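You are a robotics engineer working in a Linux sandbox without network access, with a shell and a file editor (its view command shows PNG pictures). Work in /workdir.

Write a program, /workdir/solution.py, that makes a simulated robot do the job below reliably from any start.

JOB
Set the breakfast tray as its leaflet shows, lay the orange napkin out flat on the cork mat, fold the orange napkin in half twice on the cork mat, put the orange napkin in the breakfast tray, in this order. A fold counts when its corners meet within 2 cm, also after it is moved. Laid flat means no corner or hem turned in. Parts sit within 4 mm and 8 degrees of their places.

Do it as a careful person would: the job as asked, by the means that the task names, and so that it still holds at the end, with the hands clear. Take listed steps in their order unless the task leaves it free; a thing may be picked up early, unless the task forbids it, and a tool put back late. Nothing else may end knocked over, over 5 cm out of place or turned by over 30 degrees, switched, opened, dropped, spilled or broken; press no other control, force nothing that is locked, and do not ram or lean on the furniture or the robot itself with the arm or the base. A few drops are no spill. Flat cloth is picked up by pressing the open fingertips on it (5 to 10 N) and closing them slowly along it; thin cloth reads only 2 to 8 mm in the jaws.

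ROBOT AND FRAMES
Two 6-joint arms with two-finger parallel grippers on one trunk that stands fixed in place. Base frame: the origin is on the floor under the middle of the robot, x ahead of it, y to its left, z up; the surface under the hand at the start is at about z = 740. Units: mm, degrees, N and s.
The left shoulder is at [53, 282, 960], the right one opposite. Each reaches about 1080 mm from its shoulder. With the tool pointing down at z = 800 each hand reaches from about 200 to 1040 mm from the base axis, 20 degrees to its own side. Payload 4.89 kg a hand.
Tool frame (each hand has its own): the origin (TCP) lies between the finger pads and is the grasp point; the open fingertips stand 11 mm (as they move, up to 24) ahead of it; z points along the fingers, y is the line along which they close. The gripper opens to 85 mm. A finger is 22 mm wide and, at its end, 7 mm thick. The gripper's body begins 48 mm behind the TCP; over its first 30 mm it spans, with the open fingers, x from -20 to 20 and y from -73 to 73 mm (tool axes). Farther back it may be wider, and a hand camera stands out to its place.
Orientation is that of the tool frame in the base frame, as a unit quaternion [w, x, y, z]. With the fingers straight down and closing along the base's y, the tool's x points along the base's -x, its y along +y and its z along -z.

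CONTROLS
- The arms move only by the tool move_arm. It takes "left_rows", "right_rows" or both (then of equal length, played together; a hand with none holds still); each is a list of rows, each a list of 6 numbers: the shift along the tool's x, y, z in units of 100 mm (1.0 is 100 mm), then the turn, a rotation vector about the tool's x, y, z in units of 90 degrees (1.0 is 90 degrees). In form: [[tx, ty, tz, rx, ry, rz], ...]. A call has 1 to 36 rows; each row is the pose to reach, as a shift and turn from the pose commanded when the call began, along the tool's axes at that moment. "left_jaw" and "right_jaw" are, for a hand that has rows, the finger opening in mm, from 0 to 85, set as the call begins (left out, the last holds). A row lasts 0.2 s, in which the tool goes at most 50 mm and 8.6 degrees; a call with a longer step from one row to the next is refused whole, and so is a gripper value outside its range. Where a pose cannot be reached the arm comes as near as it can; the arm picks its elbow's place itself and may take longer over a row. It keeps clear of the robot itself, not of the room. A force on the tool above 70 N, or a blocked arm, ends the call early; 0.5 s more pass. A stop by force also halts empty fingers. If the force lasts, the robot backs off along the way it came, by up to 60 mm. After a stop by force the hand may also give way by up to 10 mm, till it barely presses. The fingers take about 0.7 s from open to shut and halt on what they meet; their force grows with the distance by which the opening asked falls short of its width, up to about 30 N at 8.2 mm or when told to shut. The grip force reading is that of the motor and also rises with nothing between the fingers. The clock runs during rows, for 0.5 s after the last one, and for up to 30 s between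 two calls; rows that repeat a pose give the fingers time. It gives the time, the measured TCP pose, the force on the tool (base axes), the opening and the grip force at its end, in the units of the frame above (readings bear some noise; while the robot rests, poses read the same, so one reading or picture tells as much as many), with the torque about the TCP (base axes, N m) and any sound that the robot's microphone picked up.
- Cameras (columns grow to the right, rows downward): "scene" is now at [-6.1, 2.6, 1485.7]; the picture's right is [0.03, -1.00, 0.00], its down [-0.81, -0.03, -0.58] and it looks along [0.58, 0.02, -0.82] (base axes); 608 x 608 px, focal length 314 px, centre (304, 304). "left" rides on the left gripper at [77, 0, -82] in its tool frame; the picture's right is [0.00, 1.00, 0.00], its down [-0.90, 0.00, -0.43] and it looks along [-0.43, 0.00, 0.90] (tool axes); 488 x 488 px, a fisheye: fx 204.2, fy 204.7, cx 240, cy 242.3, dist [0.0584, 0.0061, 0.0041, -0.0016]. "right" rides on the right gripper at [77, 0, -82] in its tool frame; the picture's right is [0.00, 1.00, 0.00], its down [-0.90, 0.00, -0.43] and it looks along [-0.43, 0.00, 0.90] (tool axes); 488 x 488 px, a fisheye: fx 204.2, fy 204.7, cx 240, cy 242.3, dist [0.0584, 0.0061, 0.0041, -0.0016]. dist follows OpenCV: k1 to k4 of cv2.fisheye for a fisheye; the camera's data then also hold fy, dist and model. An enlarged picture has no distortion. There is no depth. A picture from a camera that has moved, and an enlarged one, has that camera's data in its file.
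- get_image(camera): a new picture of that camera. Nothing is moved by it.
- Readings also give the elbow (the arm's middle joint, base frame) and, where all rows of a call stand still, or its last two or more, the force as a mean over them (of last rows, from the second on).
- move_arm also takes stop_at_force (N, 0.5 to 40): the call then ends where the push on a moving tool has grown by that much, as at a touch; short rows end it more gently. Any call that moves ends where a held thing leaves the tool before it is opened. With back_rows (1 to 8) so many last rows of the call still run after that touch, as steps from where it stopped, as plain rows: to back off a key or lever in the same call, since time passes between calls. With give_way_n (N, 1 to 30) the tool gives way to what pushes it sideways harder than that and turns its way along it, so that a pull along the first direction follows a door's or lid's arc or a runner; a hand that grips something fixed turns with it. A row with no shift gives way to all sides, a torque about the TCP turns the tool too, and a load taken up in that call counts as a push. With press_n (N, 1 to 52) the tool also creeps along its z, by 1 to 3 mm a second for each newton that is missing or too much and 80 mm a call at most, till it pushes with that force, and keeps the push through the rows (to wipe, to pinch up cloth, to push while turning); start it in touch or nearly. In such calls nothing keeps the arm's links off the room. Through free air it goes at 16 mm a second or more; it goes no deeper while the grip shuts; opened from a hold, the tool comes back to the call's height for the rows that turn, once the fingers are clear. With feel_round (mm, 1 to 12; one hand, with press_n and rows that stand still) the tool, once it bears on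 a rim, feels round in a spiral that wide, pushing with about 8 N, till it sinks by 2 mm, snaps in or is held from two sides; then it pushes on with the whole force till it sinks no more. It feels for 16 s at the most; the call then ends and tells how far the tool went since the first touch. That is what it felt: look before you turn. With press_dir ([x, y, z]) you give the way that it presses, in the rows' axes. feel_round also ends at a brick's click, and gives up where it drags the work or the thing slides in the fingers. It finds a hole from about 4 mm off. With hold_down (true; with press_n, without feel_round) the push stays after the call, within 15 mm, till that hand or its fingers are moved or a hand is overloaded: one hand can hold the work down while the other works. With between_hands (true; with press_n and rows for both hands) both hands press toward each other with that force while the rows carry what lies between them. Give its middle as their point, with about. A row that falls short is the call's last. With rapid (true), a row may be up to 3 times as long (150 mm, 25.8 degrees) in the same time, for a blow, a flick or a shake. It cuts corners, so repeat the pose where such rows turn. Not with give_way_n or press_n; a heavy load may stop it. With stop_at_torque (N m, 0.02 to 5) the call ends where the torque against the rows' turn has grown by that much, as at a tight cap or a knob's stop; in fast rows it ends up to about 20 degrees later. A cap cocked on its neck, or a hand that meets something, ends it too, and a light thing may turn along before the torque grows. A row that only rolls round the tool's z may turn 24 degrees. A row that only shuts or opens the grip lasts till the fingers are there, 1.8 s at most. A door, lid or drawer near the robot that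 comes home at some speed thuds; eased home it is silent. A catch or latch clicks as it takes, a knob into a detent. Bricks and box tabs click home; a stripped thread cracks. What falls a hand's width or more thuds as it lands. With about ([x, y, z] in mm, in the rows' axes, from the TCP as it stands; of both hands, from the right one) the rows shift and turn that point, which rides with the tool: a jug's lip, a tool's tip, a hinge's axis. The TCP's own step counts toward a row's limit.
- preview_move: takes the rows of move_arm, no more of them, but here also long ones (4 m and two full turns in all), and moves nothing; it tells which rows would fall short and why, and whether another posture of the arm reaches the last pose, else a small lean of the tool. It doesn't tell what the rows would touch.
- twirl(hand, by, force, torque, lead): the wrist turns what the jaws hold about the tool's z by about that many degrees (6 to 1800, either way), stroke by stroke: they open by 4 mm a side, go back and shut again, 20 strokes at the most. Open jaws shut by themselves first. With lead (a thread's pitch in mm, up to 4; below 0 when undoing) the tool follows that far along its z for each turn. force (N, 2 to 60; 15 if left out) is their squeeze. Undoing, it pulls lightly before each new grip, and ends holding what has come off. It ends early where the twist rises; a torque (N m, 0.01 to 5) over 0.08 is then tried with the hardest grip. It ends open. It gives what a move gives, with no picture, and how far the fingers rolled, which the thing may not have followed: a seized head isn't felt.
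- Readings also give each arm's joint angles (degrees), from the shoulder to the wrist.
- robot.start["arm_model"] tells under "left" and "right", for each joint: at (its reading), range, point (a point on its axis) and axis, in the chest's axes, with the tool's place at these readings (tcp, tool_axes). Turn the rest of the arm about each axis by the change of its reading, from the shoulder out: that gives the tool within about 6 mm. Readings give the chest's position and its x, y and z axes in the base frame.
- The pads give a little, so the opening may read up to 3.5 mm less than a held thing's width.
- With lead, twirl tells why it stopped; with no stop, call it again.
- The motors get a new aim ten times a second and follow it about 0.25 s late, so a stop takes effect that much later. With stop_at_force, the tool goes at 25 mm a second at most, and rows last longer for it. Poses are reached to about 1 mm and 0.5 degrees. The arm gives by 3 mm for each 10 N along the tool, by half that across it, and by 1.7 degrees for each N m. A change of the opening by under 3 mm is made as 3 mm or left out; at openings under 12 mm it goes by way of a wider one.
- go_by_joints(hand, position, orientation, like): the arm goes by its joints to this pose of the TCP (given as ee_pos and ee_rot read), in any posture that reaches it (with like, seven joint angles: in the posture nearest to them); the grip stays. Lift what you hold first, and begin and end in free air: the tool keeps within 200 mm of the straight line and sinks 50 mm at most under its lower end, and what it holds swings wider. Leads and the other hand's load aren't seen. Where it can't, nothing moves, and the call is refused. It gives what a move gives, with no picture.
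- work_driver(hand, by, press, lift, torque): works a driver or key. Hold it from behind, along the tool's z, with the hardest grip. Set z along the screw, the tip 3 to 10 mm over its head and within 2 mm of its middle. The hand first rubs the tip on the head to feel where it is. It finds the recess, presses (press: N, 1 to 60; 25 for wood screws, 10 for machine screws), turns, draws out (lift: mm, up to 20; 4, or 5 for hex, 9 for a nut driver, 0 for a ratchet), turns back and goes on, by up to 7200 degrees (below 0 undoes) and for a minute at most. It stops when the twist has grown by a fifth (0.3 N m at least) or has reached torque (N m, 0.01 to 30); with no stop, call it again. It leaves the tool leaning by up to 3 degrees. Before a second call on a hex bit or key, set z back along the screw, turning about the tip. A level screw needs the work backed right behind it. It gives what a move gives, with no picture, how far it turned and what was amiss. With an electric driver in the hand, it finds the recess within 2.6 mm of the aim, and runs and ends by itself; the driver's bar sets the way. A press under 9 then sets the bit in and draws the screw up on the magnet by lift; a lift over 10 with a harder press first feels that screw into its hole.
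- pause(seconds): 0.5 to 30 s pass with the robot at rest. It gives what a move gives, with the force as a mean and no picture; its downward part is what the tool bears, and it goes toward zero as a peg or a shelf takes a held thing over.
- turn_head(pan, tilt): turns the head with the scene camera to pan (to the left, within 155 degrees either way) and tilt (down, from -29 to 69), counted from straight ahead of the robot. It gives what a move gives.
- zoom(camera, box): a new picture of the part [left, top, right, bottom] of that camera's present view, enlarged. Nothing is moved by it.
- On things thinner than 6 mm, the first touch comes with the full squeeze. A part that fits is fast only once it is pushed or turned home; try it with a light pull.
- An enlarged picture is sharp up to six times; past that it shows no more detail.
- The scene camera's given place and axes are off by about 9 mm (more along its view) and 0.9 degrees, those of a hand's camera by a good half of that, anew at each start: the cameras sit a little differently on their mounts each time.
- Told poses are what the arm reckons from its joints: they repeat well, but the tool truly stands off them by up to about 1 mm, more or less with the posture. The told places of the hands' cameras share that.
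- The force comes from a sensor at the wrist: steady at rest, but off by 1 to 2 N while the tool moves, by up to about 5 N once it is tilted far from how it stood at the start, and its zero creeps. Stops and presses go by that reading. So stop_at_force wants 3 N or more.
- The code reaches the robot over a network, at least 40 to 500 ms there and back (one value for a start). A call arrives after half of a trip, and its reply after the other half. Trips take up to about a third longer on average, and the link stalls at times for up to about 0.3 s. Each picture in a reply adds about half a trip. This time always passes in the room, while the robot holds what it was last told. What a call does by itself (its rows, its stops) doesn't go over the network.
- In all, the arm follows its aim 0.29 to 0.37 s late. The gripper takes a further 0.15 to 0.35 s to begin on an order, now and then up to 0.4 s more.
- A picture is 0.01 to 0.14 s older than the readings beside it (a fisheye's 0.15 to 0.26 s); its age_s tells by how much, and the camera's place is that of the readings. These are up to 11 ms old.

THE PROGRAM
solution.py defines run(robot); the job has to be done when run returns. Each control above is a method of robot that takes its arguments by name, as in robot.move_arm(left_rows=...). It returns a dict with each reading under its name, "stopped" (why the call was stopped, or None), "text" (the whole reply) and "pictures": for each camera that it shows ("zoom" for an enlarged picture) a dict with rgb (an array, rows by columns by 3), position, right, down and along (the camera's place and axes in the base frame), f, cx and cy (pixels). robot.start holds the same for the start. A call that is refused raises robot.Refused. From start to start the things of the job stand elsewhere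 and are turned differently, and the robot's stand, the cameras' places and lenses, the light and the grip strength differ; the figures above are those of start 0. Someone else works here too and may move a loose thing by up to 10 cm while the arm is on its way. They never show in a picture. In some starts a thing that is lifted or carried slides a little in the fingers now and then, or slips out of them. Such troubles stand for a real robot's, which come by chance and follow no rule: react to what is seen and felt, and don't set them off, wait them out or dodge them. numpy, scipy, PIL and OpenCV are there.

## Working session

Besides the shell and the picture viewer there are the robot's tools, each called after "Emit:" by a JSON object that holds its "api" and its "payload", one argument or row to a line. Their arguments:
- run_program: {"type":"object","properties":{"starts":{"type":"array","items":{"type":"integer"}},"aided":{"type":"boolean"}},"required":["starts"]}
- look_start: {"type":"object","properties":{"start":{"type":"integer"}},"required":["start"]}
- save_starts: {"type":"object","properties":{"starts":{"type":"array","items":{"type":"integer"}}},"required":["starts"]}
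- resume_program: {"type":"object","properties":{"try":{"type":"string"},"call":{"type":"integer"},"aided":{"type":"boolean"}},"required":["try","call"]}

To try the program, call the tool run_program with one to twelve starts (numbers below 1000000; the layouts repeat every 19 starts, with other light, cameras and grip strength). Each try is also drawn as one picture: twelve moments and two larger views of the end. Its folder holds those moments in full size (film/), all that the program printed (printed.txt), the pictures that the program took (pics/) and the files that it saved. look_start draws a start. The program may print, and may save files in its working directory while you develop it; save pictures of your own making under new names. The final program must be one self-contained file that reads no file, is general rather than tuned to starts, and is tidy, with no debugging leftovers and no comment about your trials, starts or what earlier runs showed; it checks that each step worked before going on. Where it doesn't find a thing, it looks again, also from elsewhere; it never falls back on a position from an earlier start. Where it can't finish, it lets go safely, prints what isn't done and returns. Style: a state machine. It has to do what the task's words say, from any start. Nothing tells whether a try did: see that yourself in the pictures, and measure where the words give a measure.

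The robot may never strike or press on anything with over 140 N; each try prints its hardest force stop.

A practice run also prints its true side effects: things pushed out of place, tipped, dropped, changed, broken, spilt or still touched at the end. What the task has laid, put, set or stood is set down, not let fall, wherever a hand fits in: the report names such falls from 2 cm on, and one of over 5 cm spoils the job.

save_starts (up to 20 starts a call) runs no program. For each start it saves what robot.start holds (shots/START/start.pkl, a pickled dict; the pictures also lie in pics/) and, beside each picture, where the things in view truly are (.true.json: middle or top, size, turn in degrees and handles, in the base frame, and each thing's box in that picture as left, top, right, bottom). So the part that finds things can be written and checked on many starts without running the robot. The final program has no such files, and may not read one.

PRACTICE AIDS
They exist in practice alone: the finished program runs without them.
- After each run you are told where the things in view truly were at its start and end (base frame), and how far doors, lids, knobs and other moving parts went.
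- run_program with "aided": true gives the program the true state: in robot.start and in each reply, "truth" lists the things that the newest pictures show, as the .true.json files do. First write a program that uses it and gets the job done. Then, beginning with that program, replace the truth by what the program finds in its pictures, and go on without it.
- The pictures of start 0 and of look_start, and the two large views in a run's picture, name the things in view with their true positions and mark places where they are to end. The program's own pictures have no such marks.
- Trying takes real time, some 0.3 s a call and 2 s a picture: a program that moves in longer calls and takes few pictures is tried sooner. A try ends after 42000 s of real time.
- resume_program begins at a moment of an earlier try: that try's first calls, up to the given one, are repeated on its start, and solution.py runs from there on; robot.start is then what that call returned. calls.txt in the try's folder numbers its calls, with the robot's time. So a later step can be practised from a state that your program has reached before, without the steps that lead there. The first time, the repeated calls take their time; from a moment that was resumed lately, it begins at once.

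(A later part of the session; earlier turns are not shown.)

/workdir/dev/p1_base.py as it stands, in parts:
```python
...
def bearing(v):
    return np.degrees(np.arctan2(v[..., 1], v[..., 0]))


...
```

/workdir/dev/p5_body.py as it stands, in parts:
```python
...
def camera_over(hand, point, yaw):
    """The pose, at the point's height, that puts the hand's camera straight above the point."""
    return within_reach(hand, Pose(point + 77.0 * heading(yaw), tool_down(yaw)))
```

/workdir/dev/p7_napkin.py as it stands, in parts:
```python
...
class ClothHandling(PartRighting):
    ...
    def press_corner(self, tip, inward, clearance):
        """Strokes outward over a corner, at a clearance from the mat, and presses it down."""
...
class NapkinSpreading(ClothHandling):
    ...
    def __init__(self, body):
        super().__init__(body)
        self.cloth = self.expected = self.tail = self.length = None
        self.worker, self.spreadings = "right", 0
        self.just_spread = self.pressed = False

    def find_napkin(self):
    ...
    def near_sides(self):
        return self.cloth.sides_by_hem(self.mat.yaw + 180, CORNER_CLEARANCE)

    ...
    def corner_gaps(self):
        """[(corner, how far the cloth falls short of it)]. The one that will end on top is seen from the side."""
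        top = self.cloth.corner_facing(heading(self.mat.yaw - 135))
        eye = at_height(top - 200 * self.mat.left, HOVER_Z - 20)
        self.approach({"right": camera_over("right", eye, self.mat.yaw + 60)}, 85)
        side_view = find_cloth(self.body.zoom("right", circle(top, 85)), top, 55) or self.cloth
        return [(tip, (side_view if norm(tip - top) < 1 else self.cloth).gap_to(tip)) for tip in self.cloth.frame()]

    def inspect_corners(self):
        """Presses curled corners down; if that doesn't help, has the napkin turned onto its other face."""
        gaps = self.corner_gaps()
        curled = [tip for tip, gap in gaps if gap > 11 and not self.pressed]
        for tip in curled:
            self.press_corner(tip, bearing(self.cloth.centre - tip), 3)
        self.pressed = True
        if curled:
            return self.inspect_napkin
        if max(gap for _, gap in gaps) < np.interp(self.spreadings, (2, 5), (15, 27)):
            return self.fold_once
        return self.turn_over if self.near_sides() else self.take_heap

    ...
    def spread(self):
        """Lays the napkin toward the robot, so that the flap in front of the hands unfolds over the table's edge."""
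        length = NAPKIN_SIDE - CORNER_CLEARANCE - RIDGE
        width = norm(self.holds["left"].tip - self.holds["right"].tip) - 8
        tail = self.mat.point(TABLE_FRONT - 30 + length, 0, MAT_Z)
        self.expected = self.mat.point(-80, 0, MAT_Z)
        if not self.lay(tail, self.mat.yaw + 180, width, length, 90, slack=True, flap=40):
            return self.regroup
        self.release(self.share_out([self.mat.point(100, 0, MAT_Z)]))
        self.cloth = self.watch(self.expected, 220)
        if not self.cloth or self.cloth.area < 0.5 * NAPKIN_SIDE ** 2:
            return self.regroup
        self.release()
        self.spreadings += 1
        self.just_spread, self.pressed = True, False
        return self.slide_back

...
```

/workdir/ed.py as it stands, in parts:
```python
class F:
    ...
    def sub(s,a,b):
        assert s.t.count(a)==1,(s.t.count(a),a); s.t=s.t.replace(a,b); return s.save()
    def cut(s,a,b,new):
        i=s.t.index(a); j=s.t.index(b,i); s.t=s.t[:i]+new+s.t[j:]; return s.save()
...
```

```bash
cd /workdir && cat dev/p6_tray.py
```

```text
# ----------------------------------------------------------- state machine

STEPS = ("set the tray", "lay the napkin out flat", "fold the napkin twice", "put the napkin in the tray")
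PARK_Z = 1120.0
HOVER_Z = 880.0
# Where in the tray a fallen part is laid, which way its foot then points, and where it is stood up.
LYING_SPOT, LYING_WAY, STANDING_SPOT = (-35.0, 10.0), -75.0, (-35.0, 90.0)


class Stuck(Exception):
    """The job cannot be finished."""


class Survey:
    """States that find the mat and the tray. Each state is a method that returns the next one."""

    def __init__(self, body):
        self.body = body
        self.facing = bearing(sum(body.pose(hand).p for hand in SIDE))
        self.mat = self.tray = None
        self.attempts = Counter()
        self.steps_done = 0

    def attempt(self, what, limit):
        """Counts one more go at something, and tells how many came before."""
        if self.attempts[what] >= limit:
            raise Stuck("could not " + what)
        self.attempts[what] += 1
        return self.attempts[what] - 1

    def surface(self, point):
        tops = (rack_of(self.tray), TRAY_FLOOR_Z + RACK_DEPTH), (self.tray, TRAY_FLOOR_Z), (self.mat, MAT_Z)
        return at_height(point, next((z for slab, z in tops if slab.outside_by(point) < 0), TABLE_Z))

    def parking(self, hand):
        angle = self.facing + 22 * SIDE[hand]
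        return Pose(at_height(shoulder(hand) + 430 * heading(angle), PARK_Z), tool_down(angle + 18 * SIDE[hand]))

    def survey(self, hand, over, yaw):
        """The wide view of one hand from above a place, with the other hand out of the way."""
        goals = {hand: camera_over(hand, over, yaw), OTHER[hand]: self.parking(OTHER[hand])}
        self.body.travel(goals, over[2], jaws=85, settle=1)
        return self.body.look(hand)

    def find_mat(self):
        tries = self.attempt("find the cork mat", 6)
        distance, turn = ((580, 16), (440, 20), (700, 12), (560, 40), (560, -10), (560, 60))[tries]
        over = at_height(distance * heading(self.facing + turn), 1080)
        self.mat = (find_slab(self.survey("left", over, self.facing), MAT_SIZE, over, self.facing)
                    or find_slab(self.body.look("scene"), MAT_SIZE, over, self.facing))
        if self.mat is None:
            return self.find_mat
        self.facing = bearing(self.mat.point(0, -150))
        return self.find_tray

    def find_tray(self):
        tries = self.attempt("find the tray", 8)
        over = self.mat.point(-30, (-350, -500, -200, 0)[tries % 4], 1050)
        self.tray = find_slab(self.survey("right", over, self.mat.yaw), TRAY_SIZE, over, self.mat.yaw)
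        return self.calibrate_cameras if self.tray else self.find_tray

    def calibrate_cameras(self):
        """Finds how the cameras sit on their mounts, from the tray's and the mat's edges."""
        body, mat = self.body, self.mat
        pictures = [("right", body.zoom("right", circle(self.tray.centre, 235)).picture)]
        body.travel({"left": camera_over("left", mat.point(-60, 100, 1060), mat.yaw)}, 1060, jaws=85, settle=2)
        pictures.append(("left", body.zoom("left", Slab((420, 420, 0), *mat.place).vertices()).picture))
        for turn, z in ((-75, 910), (0, 870), (85, 910)):
            spots = {hand: mat.point(-160, 160 * side) for hand, side in SIDE.items()}
            body.travel({hand: camera_over(hand, at_height(spots[hand], z), mat.yaw + turn) for hand in SIDE},
                        z, jaws=85, settle=2)
            pictures += [(hand, body.zoom(hand, circle(spots[hand], 110)).picture) for hand in SIDE]
        errors, self.mat, self.tray, seen = calibrate(pictures, mat, self.tray)
        body.errors.update(errors)
        return self.choose_part if seen > 0.6 else self.find_mat


class TraySetting(Survey):
    """States that stand the parts in the tray's rack, with the right hand."""

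    def __init__(self, body):
        super().__init__(body)
        self.waiting = list(PARTS)
        self.things, self.suspects = [], []
        self.target = self.width = self.source = self.grip = self.fallen = None

    @property
    def part(self):
        return self.waiting[0]

    def loose(self, kind):
        return [thing.foot for thing in self.things if thing.kind == kind]

    def note(self, seen):
        """Updates where the things stand that are not in the rack yet."""
        seats = [seat_of(part, self.tray) for part in PARTS if part not in self.waiting]
        for thing in seen:
            if all(norm(level(thing.foot - seat)) > 20 for seat in seats):
                self.forget(thing.foot)
                if thing.kind != "pot":
                    self.things = [old for old in self.things if old.kind != thing.kind]
                self.things.append(thing)

    def forget(self, place):
        self.things = [thing for thing in self.things if norm(level(thing.foot - place)) > 22]

    def missing(self):
        wanted = Counter(part.kind for part in self.waiting)
        return [kind for kind in wanted if len(self.loose(kind)) != wanted[kind]]

    def choose_part(self):
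        if not self.waiting:
            return self.find_napkin
        if self.part.kind in self.missing():
            return self.look_at_suspect if self.suspects else self.search_parts
        feet, self.suspects = self.loose(self.part.kind), []
        self.target = feet[0]
        return self.tell_salt if len(feet) > 1 else self.pick_part

    def search_parts(self):
        """Looks over the tray's surroundings, tile by tile, till everything still needed is found."""
        tries = self.attempt("find the " + self.part.name, 9)
        ahead, left, z = ((-70, 0, 1020), (-150, -80, 980), (-120, 150, 980))[tries % 3]
        self.body.travel({"right": camera_over("right", self.tray.point(ahead, left, z), self.tray.yaw)},
                         HOVER_Z, jaws=85, settle=2)
        self.things, tiles = [], []
        for tile in ((-180, 130), (-180, -40), (-180, -210), (-30, -240), (-150, 280), (-30, -70), (-30, 100),
                     (0, 270), (120, -240)):
            centre = self.tray.point(*tile)
            tiles.append((self.body.zoom("right", circle(centre + 40 * UP, 115)), centre))
            self.note(find_things(*tiles[-1], 150))
            if not self.missing():
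                break
        if self.part.kind in self.missing():
            self.suspects = self.likely_places(tiles)
        return self.choose_part

    def tell_salt(self):
        """Looks at both pots from the side; the paler one holds the salt."""
        self.attempt("tell the salt from the pepper", 8)
        shades = []
        for foot in self.loose("pot"):
            others = [thing.foot for thing in self.things if thing.foot is not foot]

            def free_view(turn):
                line = foot + np.outer((30, 50, 70), heading(self.tray.yaw + turn))
                return min(45, *(norm((line - other)[:, :2]).min() for other in others))

            side = max((-60, 60, -90, 90, -30, 30), key=free_view)
            eye = at_height(foot + 190 * heading(self.tray.yaw + side), HOVER_Z)
            self.body.travel({"right": camera_over("right", eye, self.tray.yaw - 45 * np.sign(side))},
                             HOVER_Z, jaws=85, settle=1)
            shades.append(paleness(self.body.zoom("right", circle(foot + 25 * UP, 60)), foot))
        self.target = self.loose("pot")[int(np.argmax(shades))]
        return self.pick_part if max(shades) > 1.5 * min(shades) else self.search_parts

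    def sight(self, pose, jaws):
        """Goes to the pose and gives (view, the target's mark as seen), or None if it has gone."""
        self.body.travel({"right": pose}, pose.p[2], jaws=jaws, settle=2)
        view = self.body.zoom("right", circle(self.target + 40 * UP, 75))
        seen = find_things(view, self.target, 110)
        foot = nearest(seen, self.part.kind, self.target, 18)
        self.forget(self.target)
        self.note(seen)
        self.suspects = [self.target] if foot is None else []
        return None if foot is None else (view, foot + SHAPES[self.part.kind].mark * UP)

    def standing(self):
        return self.things + [Thing(part.kind, seat_of(part, self.tray)) for part in PARTS
                              if part not in self.waiting and part.hole != self.part.hole]

    def others(self):
        """The things that the part in work has to keep clear of."""
        return [thing for thing in self.standing() if norm(level(thing.foot - self.target)) > 22]

    def grip_pose(self, foot, yaw, tilt):
        turn = tool_down(yaw, tilt)
        pads = foot + (self.part.tips + 12) * UP
        return Pose(pads - (tip_length(2 * SHAPES[self.part.kind].radius) - 12) * turn[:, 2], turn)

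    def held_at(self, foot):
        """The pose that has the held part upright, with its foot at this place."""
        return Pose(foot + self.grip.p, self.grip.R)

    def choose_grip(self, opening):
        """The heading and tilt at which the hand reaches the target with most room for its fingers."""
        def merit(grip):
            yaw, tilt = grip
            return (min(finger_room(self.target, yaw, opening, self.others(), self.tray), 12)
                    + 100 * all(reaches("right", self.grip_pose(self.target + z * UP, *grip)) for z in (0, 72))
                    - 0.01 * abs(yaw - self.tray.yaw) + 0.1 * tilt)

        return max(itertools.product(self.tray.yaw + np.arange(-90, 91, 10), range(0, -29, -4)), key=merit)

    def lower(self, pose, speed):
        """Feels its way down to the pose; tells whether it got there."""
        return any(self.body.move({"right": [pose]}, speed, stop_at_force=5)
                   and self.body.pose("right").p[2] < pose.p[2] + 3 for _ in range(2))

    def pick_part(self):
        tries = self.attempt("pick up the " + self.part.name, 12)
        body, shape = self.body, SHAPES[self.part.kind]
        opening = 2 * shape.radius + 14
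        first = self.sight(camera_over("right", at_height(self.target, HOVER_Z), self.tray.yaw), 85)
        if first is None:
            return self.choose_part
        self.target = first[1] - shape.mark * UP
        if tries >= 2 and rack_of(self.tray).outside_by(self.target) < shape.radius + 10:
            self.fallen = Fallen(1.0, self.surface(self.target) + shape.radius * UP, self.tray.yaw)
            return self.lay_out
        yaw, tilt = self.choose_grip(opening)
        second = self.sight(self.grip_pose(self.target + 72 * UP, yaw, tilt), opening)
        if second is None:
            return self.choose_part
        foot = triangulate([first, second]) - shape.mark * UP
        if not -4 < foot[2] - TABLE_Z < 32 or norm(level(foot - self.target)) > 6:
            return self.choose_part
        self.source, self.grip = self.grip_pose(foot, yaw, tilt), self.grip_pose(np.zeros(3), self.tray.yaw, tilt)
        return self.carry_part if self.grasp() else self.start_over

    def clamp(self, width, leeway):
        """Grips the part, an egg gently; notes the jaws' opening if they have found about this width."""
        jaws = width - (5 if self.part.kind == "egg" else 10)
        self.body.stay(["right"], jaws=jaws)
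        if max(jaws + 1.5, width - leeway) < self.body.opening("right") < width + leeway:
            self.width = self.body.opening("right")

    def grasp(self):
        """Comes down on the part and grips it; tells whether it has got it."""
        if self.body.move({"right": [above(self.source, 40)]}) and self.lower(self.source, 20):
            self.clamp(2 * SHAPES[self.part.kind].radius, 3.5)
        if self.holding():
            self.forget(self.target)
        return self.holding()

    def holding(self):
        return self.width is not None and self.body.opening("right") > self.width - 2.5

    def let_go(self):
        self.body.stay(["right"], jaws=max(self.width or 0, 2 * SHAPES[self.part.kind].radius) + 14)
        self.width = None
        self.body.move({"right": [self.body.raised("right", HOVER_Z)]}, speed=120, settle=1)

    def start_over(self):
        """Puts a part that is still in the hand back where it stood, and looks anew."""
        if self.holding():
            self.body.travel({"right": above(self.source, 25)}, HOVER_Z)
            self.lower(self.source, 12)
        self.let_go()
        return self.search_parts

    def convey(self, start, end):
        """Carries the part low over the rim, round the rack and the other things; tells whether it got there."""
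        others, radius = self.others(), SHAPES[self.part.kind].radius

        def through(via):
            return np.vstack([np.linspace(a, b, int(norm(b - a) / 20) + 2) for a, b in ((start, via), (via, end))])

        def gap(via):
            return room(through(via), others) - radius

        def cost(via):
            over_rack = np.sum(rack_of(self.tray).outside_by(through(via)) < radius + 8)
            return np.hypot(norm(via - start), norm(via - end)) + 30 * (over_rack - min(gap(via), 15))

        via = min(Plan((start + end) / 2, 180, 30).points.reshape(-1, 3), key=cost)
        feet = through(via)
        from_rim = np.abs(self.tray.outside_by(feet) + 3) - radius
        feet[:, 2] = np.maximum(end[2], TABLE_Z + (np.interp(from_rim, (20, 45), (38, 21)) if gap(via) > 8 else 95))
        now = self.body.pose("right")
        way = [Pose(pose.p, between(now, pose, min(k / 12, 1)).R) for k, pose in enumerate(map(self.held_at, feet))]
        return (self.body.move({"right": [self.body.raised("right", way[0].p[2])]}, 50) and self.holding()
                and self.body.move({"right": [*way[1:], self.held_at(end)]}, 150, settle=2) and self.holding())

    def carry_part(self):
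        """Stops beside the rack for a fresh look at the tray, then brings the part over its place."""
        lookout = self.tray.point(70, -42, TABLE_Z + 21)
        if not self.convey(self.target, lookout):
            return self.start_over
        rack = np.array([self.tray.point(a, b, TRAY_RIM_Z) for a in (-130, 130) for b in (-180, 20)])
        tray, seen = refine_slab(self.body.zoom("right", rack), self.tray)
        if seen < 0.2:
            self.start_over()
            return self.find_tray
        self.tray = tray
        return self.seat_part if self.convey(lookout, seat_of(self.part, tray) + 30 * UP) else self.start_over

    def enters_hole(self, seat):
        """Steps the part down into the hole's mouth; tells whether it went in without meeting the rim."""
        body = self.body
        body.move({"right": [self.held_at(seat + (RACK_DEPTH + 4) * UP)]}, speed=40, settle=4)
        free = body.force("right")[2]
        for _ in range(5):
            body.nudge({"right": -1.5 * UP})
            if body.force("right")[2] > free + 2.8:
                return False
        return True

    def seat_part(self):
        seat = seat_of(self.part, self.tray)
        for place in (seat, *circle(seat, 1.5, 6)[[0, 2, 4, 1, 3, 5]]):
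            if self.part.kind == "egg" or self.enters_hole(place):
                self.lower(self.held_at(place), 10)
                if self.body.pose("right").p[2] < self.held_at(place).p[2] + (10 if self.part.kind == "egg" else 5.5):
                    self.let_go()
                    return self.check_part
            self.body.nudge({"right": 7 * UP})
        return self.start_over

    def check_part(self):
        seat = seat_of(self.part, self.tray)
        if not stands_at(self.body.zoom("right", circle(seat + 40 * UP, 45)), self.part.kind, seat):
            self.attempt("seat the " + self.part.name, 4)
            self.source = self.held_at(seat + 3 * UP)
            return self.seat_part if self.grasp() else self.start_over
        self.waiting.pop(0)
        return self.choose_part


class PartRighting(TraySetting):
    """States that stand a fallen part up again in the tray, from where it is picked up like any other."""

    def __init__(self, body):
        super().__init__(body)
        self.top_view = None

    def plausible(self, fallen):
        """Whether a match may be the part; the longer the search, the less it need look like it."""
        match, middle, _ = fallen
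        least = np.interp(self.attempts["find the " + self.part.name], (2, 7), (0.8, 0.6))
        return (match > least + 0.06 * (rack_of(self.tray).outside_by(middle) < 0)
                and self.mat.local(middle)[0] > TABLE_FRONT and room(middle[None], self.standing()) > 10)

    def likely_places(self, tiles):
        """The few places in the views [(view, middle)] that look most like the part lying on its side."""
        matches = (fallen for view, centre in tiles for fallen in find_fallen(view, self.part.kind, centre, 125))
        places = []
        for fallen in sorted(filter(self.plausible, matches), key=lambda fallen: -fallen.match):
            if all(norm(fallen.middle - place) > 28 for place in places):
                places.append(fallen.middle)
        return places[:4]

    def look_at_suspect(self):
        body, place = self.body, self.surface(self.suspects.pop(0))
        body.travel({"right": camera_over("right", at_height(place, HOVER_Z), self.tray.yaw)},
                    HOVER_Z, jaws=85, settle=2)
        self.top_view = body.zoom("right", circle(place + 25 * UP, 65))
        self.note(find_things(self.top_view, place, 70))
        if self.part.kind not in self.missing():
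            return self.check_egg if self.part.kind == "egg" else self.choose_part
        self.fallen = _, middle, way = find_fallen(self.top_view, self.part.kind, place, 25, 0.5)[0]
        if not self.plausible(self.fallen):
            return self.choose_part
        in_place = norm(self.tray.local(middle) - LYING_SPOT) < 35
        return self.stand_up if in_place and abs(wrap(way - self.tray.yaw - LYING_WAY)) < 25 else self.lay_out

    def astride(self, middle, yaw, tilt, width):
        """The pose that has the fingers on both sides of the part's middle."""
        turn = tool_down(yaw, tilt)
        return Pose(middle - (tip_length(width) - SHAPES[self.part.kind].radius / 2) * turn[:, 2], turn)

    def transfer(self, source, goal, width, lift):
        """Grips the part at one pose and sets it down at another; then it is to be looked at again."""
        body = self.body
        if body.travel({"right": above(source, 50)}, HOVER_Z, jaws=width + 12, settle=1):
            self.lower(source, 20)
        if norm(body.pose("right").p - source.p) < 15:
            self.clamp(width, 9)
        if self.holding():
            body.travel({"right": above(goal, 20)}, source.p[2] + lift, speed=100)
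        if self.holding():
            self.lower(body.shifted("right", (goal.p[2] - 4 - body.pose("right").p[2]) * UP), 10)
        self.forget(source.p)
        self.suspects = [body.fingertips("right")]
        self.let_go()
        return self.choose_part

    def lay_out(self):
        """Takes the part by its sides or by its ends, and lays it in the open, ready to be stood up."""
        tries = self.attempt("lay out the fallen " + self.part.name, 8)
        shape, (_, middle, way) = SHAPES[self.part.kind], self.fallen
        spot = self.tray.point(*LYING_SPOT, TRAY_FLOOR_Z + shape.radius)

        def plan(turn):
            width = shape.height if turn % 180 else 2 * shape.radius
            return (self.astride(middle, way + turn, 0, width),
                    self.astride(spot, self.tray.yaw + LYING_WAY + turn, 0, width), width)

        def merit(turn):
            *poses, width = plan(turn)
            return (min(finger_room(middle, way + turn, width + 12, self.standing(), self.tray), 12)
                    + 100 * all(reaches("right", pose) for pose in poses) + 3 * (turn % 180 == 90 * (tries % 2)))

        return self.transfer(*plan(max((0, 180, 90, 270), key=merit)), 75)

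    def swing_upright(self, middle, way, pitch):
        """Grips the part with the fingers slanted toward its foot, and turns that foot down."""
        self.attempt("stand up the fallen " + self.part.name, 8)
        shape, tilt = SHAPES[self.part.kind], 30 + pitch / 2
        width, spot = 2 * shape.radius, self.tray.point(*STANDING_SPOT, TRAY_FLOOR_Z + shape.height / 2)
        return self.transfer(self.astride(middle, way, tilt, width),
                             self.astride(spot, self.tray.yaw + LYING_WAY, tilt - 90 - pitch, width), width, 40)

    def measure_egg(self, middle, way, pitch):
        """Looks at the egg from the side as well, since it rests at many angles."""
        eye = at_height(middle - 190 * heading(way + 90), HOVER_Z - 20)
        self.body.travel({"right": camera_over("right", eye, way + 90)}, HOVER_Z - 20, settle=2)
        return fit_egg([self.top_view, self.body.zoom("right", circle(middle, 45))], middle, way, pitch)

    def stand_up(self):
        lie = self.fallen.middle, self.fallen.way, SHAPES[self.part.kind].pitch
        return self.swing_upright(*(self.measure_egg(*lie) if self.part.kind == "egg" else lie))

    def check_egg(self):
        middle = self.surface(self.loose("egg")[0]) + SHAPES["egg"].mark * UP
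        middle, way, pitch = self.measure_egg(middle, self.tray.yaw + LYING_WAY, -90)
        return self.choose_part if pitch < -81 else self.swing_upright(middle, way, pitch)
```

```bash
cd /workdir && python3 - <<'P'
from ed import F
F('p7_napkin.py').sub('camera_over("right", eye, self.mat.yaw + 60)','camera_over("right", eye, self.mat.yaw + 90)'
).sub('''        self.just_spread = self.pressed = False
''','''        self.just_spread, self.worst_gap = False, np.inf
''').sub('''        self.just_spread, self.pressed = True, False
''','''        self.just_spread, self.worst_gap = True, np.inf
''').cut('''    def inspect_corners(self):''','''        return self.turn_over if self.near_sides() else self.take_heap''','''    def inspect_corners(self):
        """Presses curled corners down while that helps; else has the napkin turned onto its other face."""
        gaps = self.corner_gaps()
        before, self.worst_gap = self.worst_gap, max(gap for _, gap in gaps)
        if 11 < self.worst_gap < before - 3:
            for tip in (tip for tip, gap in gaps if gap > 11):
                self.press_corner(tip, bearing(self.cloth.centre - tip), 3)
            return self.inspect_napkin
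        if self.worst_gap < np.interp(self.spreadings, (2, 5), (15, 27)):
            return self.fold_once
''')
P
sed -n 305,326p dev/p7_napkin.py; grep -n "turn_head\|pressed" dev/p*.py dev/dbg.py; cat dev/dbg.py; cat ed.py
```

```text
    def corner_gaps(self):
        """[(corner, how far the cloth falls short of it)]. The one that will end on top is seen from the side."""
        top = self.cloth.corner_facing(heading(self.mat.yaw - 135))
        eye = at_height(top - 200 * self.mat.left, HOVER_Z - 20)
        self.approach({"right": camera_over("right", eye, self.mat.yaw + 90)}, 85)
        side_view = find_cloth(self.body.zoom("right", circle(top, 85)), top, 55) or self.cloth
        return [(tip, (side_view if norm(tip - top) < 1 else self.cloth).gap_to(tip)) for tip in self.cloth.frame()]

    def inspect_corners(self):
        """Presses curled corners down while that helps; else has the napkin turned onto its other face."""
        gaps = self.corner_gaps()
        before, self.worst_gap = self.worst_gap, max(gap for _, gap in gaps)
        if 11 < self.worst_gap < before - 3:
            for tip in (tip for tip, gap in gaps if gap > 11):
                self.press_corner(tip, bearing(self.cloth.centre - tip), 3)
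            return self.inspect_napkin
        if self.worst_gap < np.interp(self.spreadings, (2, 5), (15, 27)):
            return self.fold_once
        return self.turn_over if self.near_sides() else self.take_heap

    def regroup(self):
        """Goes on with a hand that still has the napkin, if there is one."""

# ---- dev logging
import time, pickle, traceback
np.set_printoptions(precision=1, suppress=True, linewidth=200)
T0=time.time()
def LOG(*a):
    with open('log.txt','a') as f: print(*a,file=f)
class Spy:
    def __init__(s,r):
        s._r=r; s.start=r.start; s.Refused=r.Refused; s.n=0; s.truth=r.start.get('truth'); s.t=0; s.npic=0
        if 'left_ee_pos' not in s.start: s.start=s.pause(seconds=0.5)
    def thing(s,n,key='centre'): return next((t for t in s.truth or [] if t['name']==n and key in t),None)
    def __getattr__(s,name):
        def call(**k):
            r=getattr(s._r,name)(**k); s.n+=1; s.t=r.get('time_s',s.t)
            if r.get('truth'): s.truth=r['truth']
            m=f"  [{s.n} {s.t}s r{time.time()-T0:.0f}] {name} "+' '.join(f"{a.replace('left','l').replace('right','r')}={len(v) if a.endswith('rows') else (round(v,1) if isinstance(v,float) else v)}" for a,v in k.items() if a!='box')
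            for h in SIDE:
                if h+'_rows' in k and h+'_ee_pos' in r: m+=f" | {h[0]} {r[h+'_ee_pos']} o{r[h+'_opening']} g{r[h+'_gripper_force']} F{r[h+'_ft_force']}"
            if r['pictures']: s.npic+=1; m+=f' PIC{s.npic}'
            for l in r['text'].split('\n'):
                if not l.startswith(('time_s','left_','right_','chest','head','left joints','right joints','taken')) and 'has an f' not in l and l.strip(): m+='\n     TEXT '+l[:200]
            t=s.thing('orange napkin')
            if t and t.get('own_corners')!=s.__dict__.get('last'):
                s.last=t.get('own_corners'); m+=f"\n     nap {[[int(v) for v in c] for c in t['own_corners']]} {t.get('lies_open')} {t.get('top_z')}"
            LOG(m); return r
        return call
def traced(name,fmt=str):
    f=globals()[name]
    def g(*a,**k):
        r=f(*a,**k); LOG('    ->',name,fmt(r)); return r
    globals()[name]=g
traced('find_things',lambda r:[(t.kind,np.round(t.foot,1).tolist()) for t in r]); traced('triangulate'); traced('paleness')
traced('refine_slab',lambda r:(np.round(r[0].place,2).tolist(),round(r[1],2)))
def _cal(r):
    pickle.dump((r[0],r[1].place,r[2].place),open('cal.pkl','wb')); return ({k:np.round(v,3).tolist() for k,v in r[0].items()},np.round(r[1].place,2).tolist(),np.round(r[2].place,2).tolist(),round(r[3],2))
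traced('calibrate',_cal)
def drive(job,state,until=(),limit=1e9,real=1e9):
    try:
        while state is not None and state.__name__ not in until and job.body.robot.t<limit and time.time()-T0<real:
            LOG('STATE',state.__name__); STATE[0]=state.__name__; n=state.__name__; state=state()
            if n.startswith(('fold_','check_s','inspect_n','press_top')) and job.cloth:
                report(job,n)
                if not n.startswith('ins'):
                    h=min(SIDE,key=lambda h:job.body.pose(h).p[2])
                    for p in ([np.array(job.body.robot.thing('orange napkin')['own_corners'][0])] if n!='fold_once' and job.body.robot.truth else []):
                        v=job.body.zoom(h,circle(p,60)); NPIC[0]+=1; cv2.imwrite('c%02dz.jpg'%NPIC[0],np.uint8(np.clip(v.rgb[...,::-1],0,255)))
    except Exception:
        LOG(traceback.format_exc()); print(traceback.format_exc()[-200:])
    return state

NPIC=[0]; STATE=['']
_fc=find_cloth
def find_cloth(view,around,half):
    cl=_fc(view,around,half); im=np.uint8(np.clip(view.rgb,0,255)); NPIC[0]+=1
    if cl:
        for c in cl.corners():
            a,b=np.int32(view.project(np.array([c.tip,c.tip-12*heading(c.inward)])))
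            cv2.line(im,a,b,(0,255,0),2); cv2.putText(im,'%d'%c.angle,b,0,.6,(255,255,255),2)
        LOG('    -> cloth',NPIC[0],'area %.3f'%(cl.area/NAPKIN_SIDE**2),[(np.round(c.tip[:2]).tolist(),int(c.angle)) for c in cl.corners()] if half>100 else '')
    cv2.putText(im,STATE[0],(5,480),0,.8,(255,255,0),2)
    cv2.imwrite('c%02d%s.jpg'%(NPIC[0],'w' if half>100 else 'h'),im[...,::-1]); return cl

def snap(job,p,r=60):
    v=job.body.zoom('scene',circle(p,r)); NPIC[0]+=1; cv2.imwrite('c%02ds.jpg'%NPIC[0],np.uint8(np.clip(v.rgb[...,::-1],0,255)))
def report(job,what):
    t=job.body.robot.thing('orange napkin'); cl=job.cloth; f=cl.frame()
    m=f"RESULT {what} sides {norm(f-np.roll(f,1,0))} gaps {np.array([cl.gap_to(p) for p in f])}"
    if t:
        C=np.array(t['own_corners']); m+=f" | open {t['lies_open']} top {t['top_z']} z {C[:,2]} d01,12,23,30,02,13 {np.array([norm(C[a]-C[b]) for a,b in ((0,1),(1,2),(2,3),(3,0),(0,2),(1,3))])}"
    LOG(m)
_tt=ClothHandling.tauten
def _tauten(job):
    g=_tt(job); LOG('    -> TAUT gain %.0f span %.0f'%(g,norm(job.holds['left'].tip-job.holds['right'].tip)),job.body.readings['left_ft_force'],job.body.readings['right_ft_force']); return g
ClothHandling.tauten=_tauten
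_cg=NapkinSpreading.corner_gaps
def _gaps(job):
    r=_cg(job); LOG('GAPS FR FL NL NR',[round(max(r,key=lambda c:c[0]@heading(job.mat.yaw+a))[1]) for a in (-45,45,135,-135)]); return r
NapkinSpreading.corner_gaps=_gaps
class F:
    def __init__(s,n): s.n='/workdir/dev/'+n; s.t=open(s.n).read()
    def sub(s,a,b):
        assert s.t.count(a)==1,(s.t.count(a),a); s.t=s.t.replace(a,b); return s.save()
    def cut(s,a,b,new):
        i=s.t.index(a); j=s.t.index(b,i); s.t=s.t[:i]+new+s.t[j:]; return s.save()
    def save(s): open(s.n,'w').write(s.t); return s
```

```bash
cd /workdir && ./mf
```

```text
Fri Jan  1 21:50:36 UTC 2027
```

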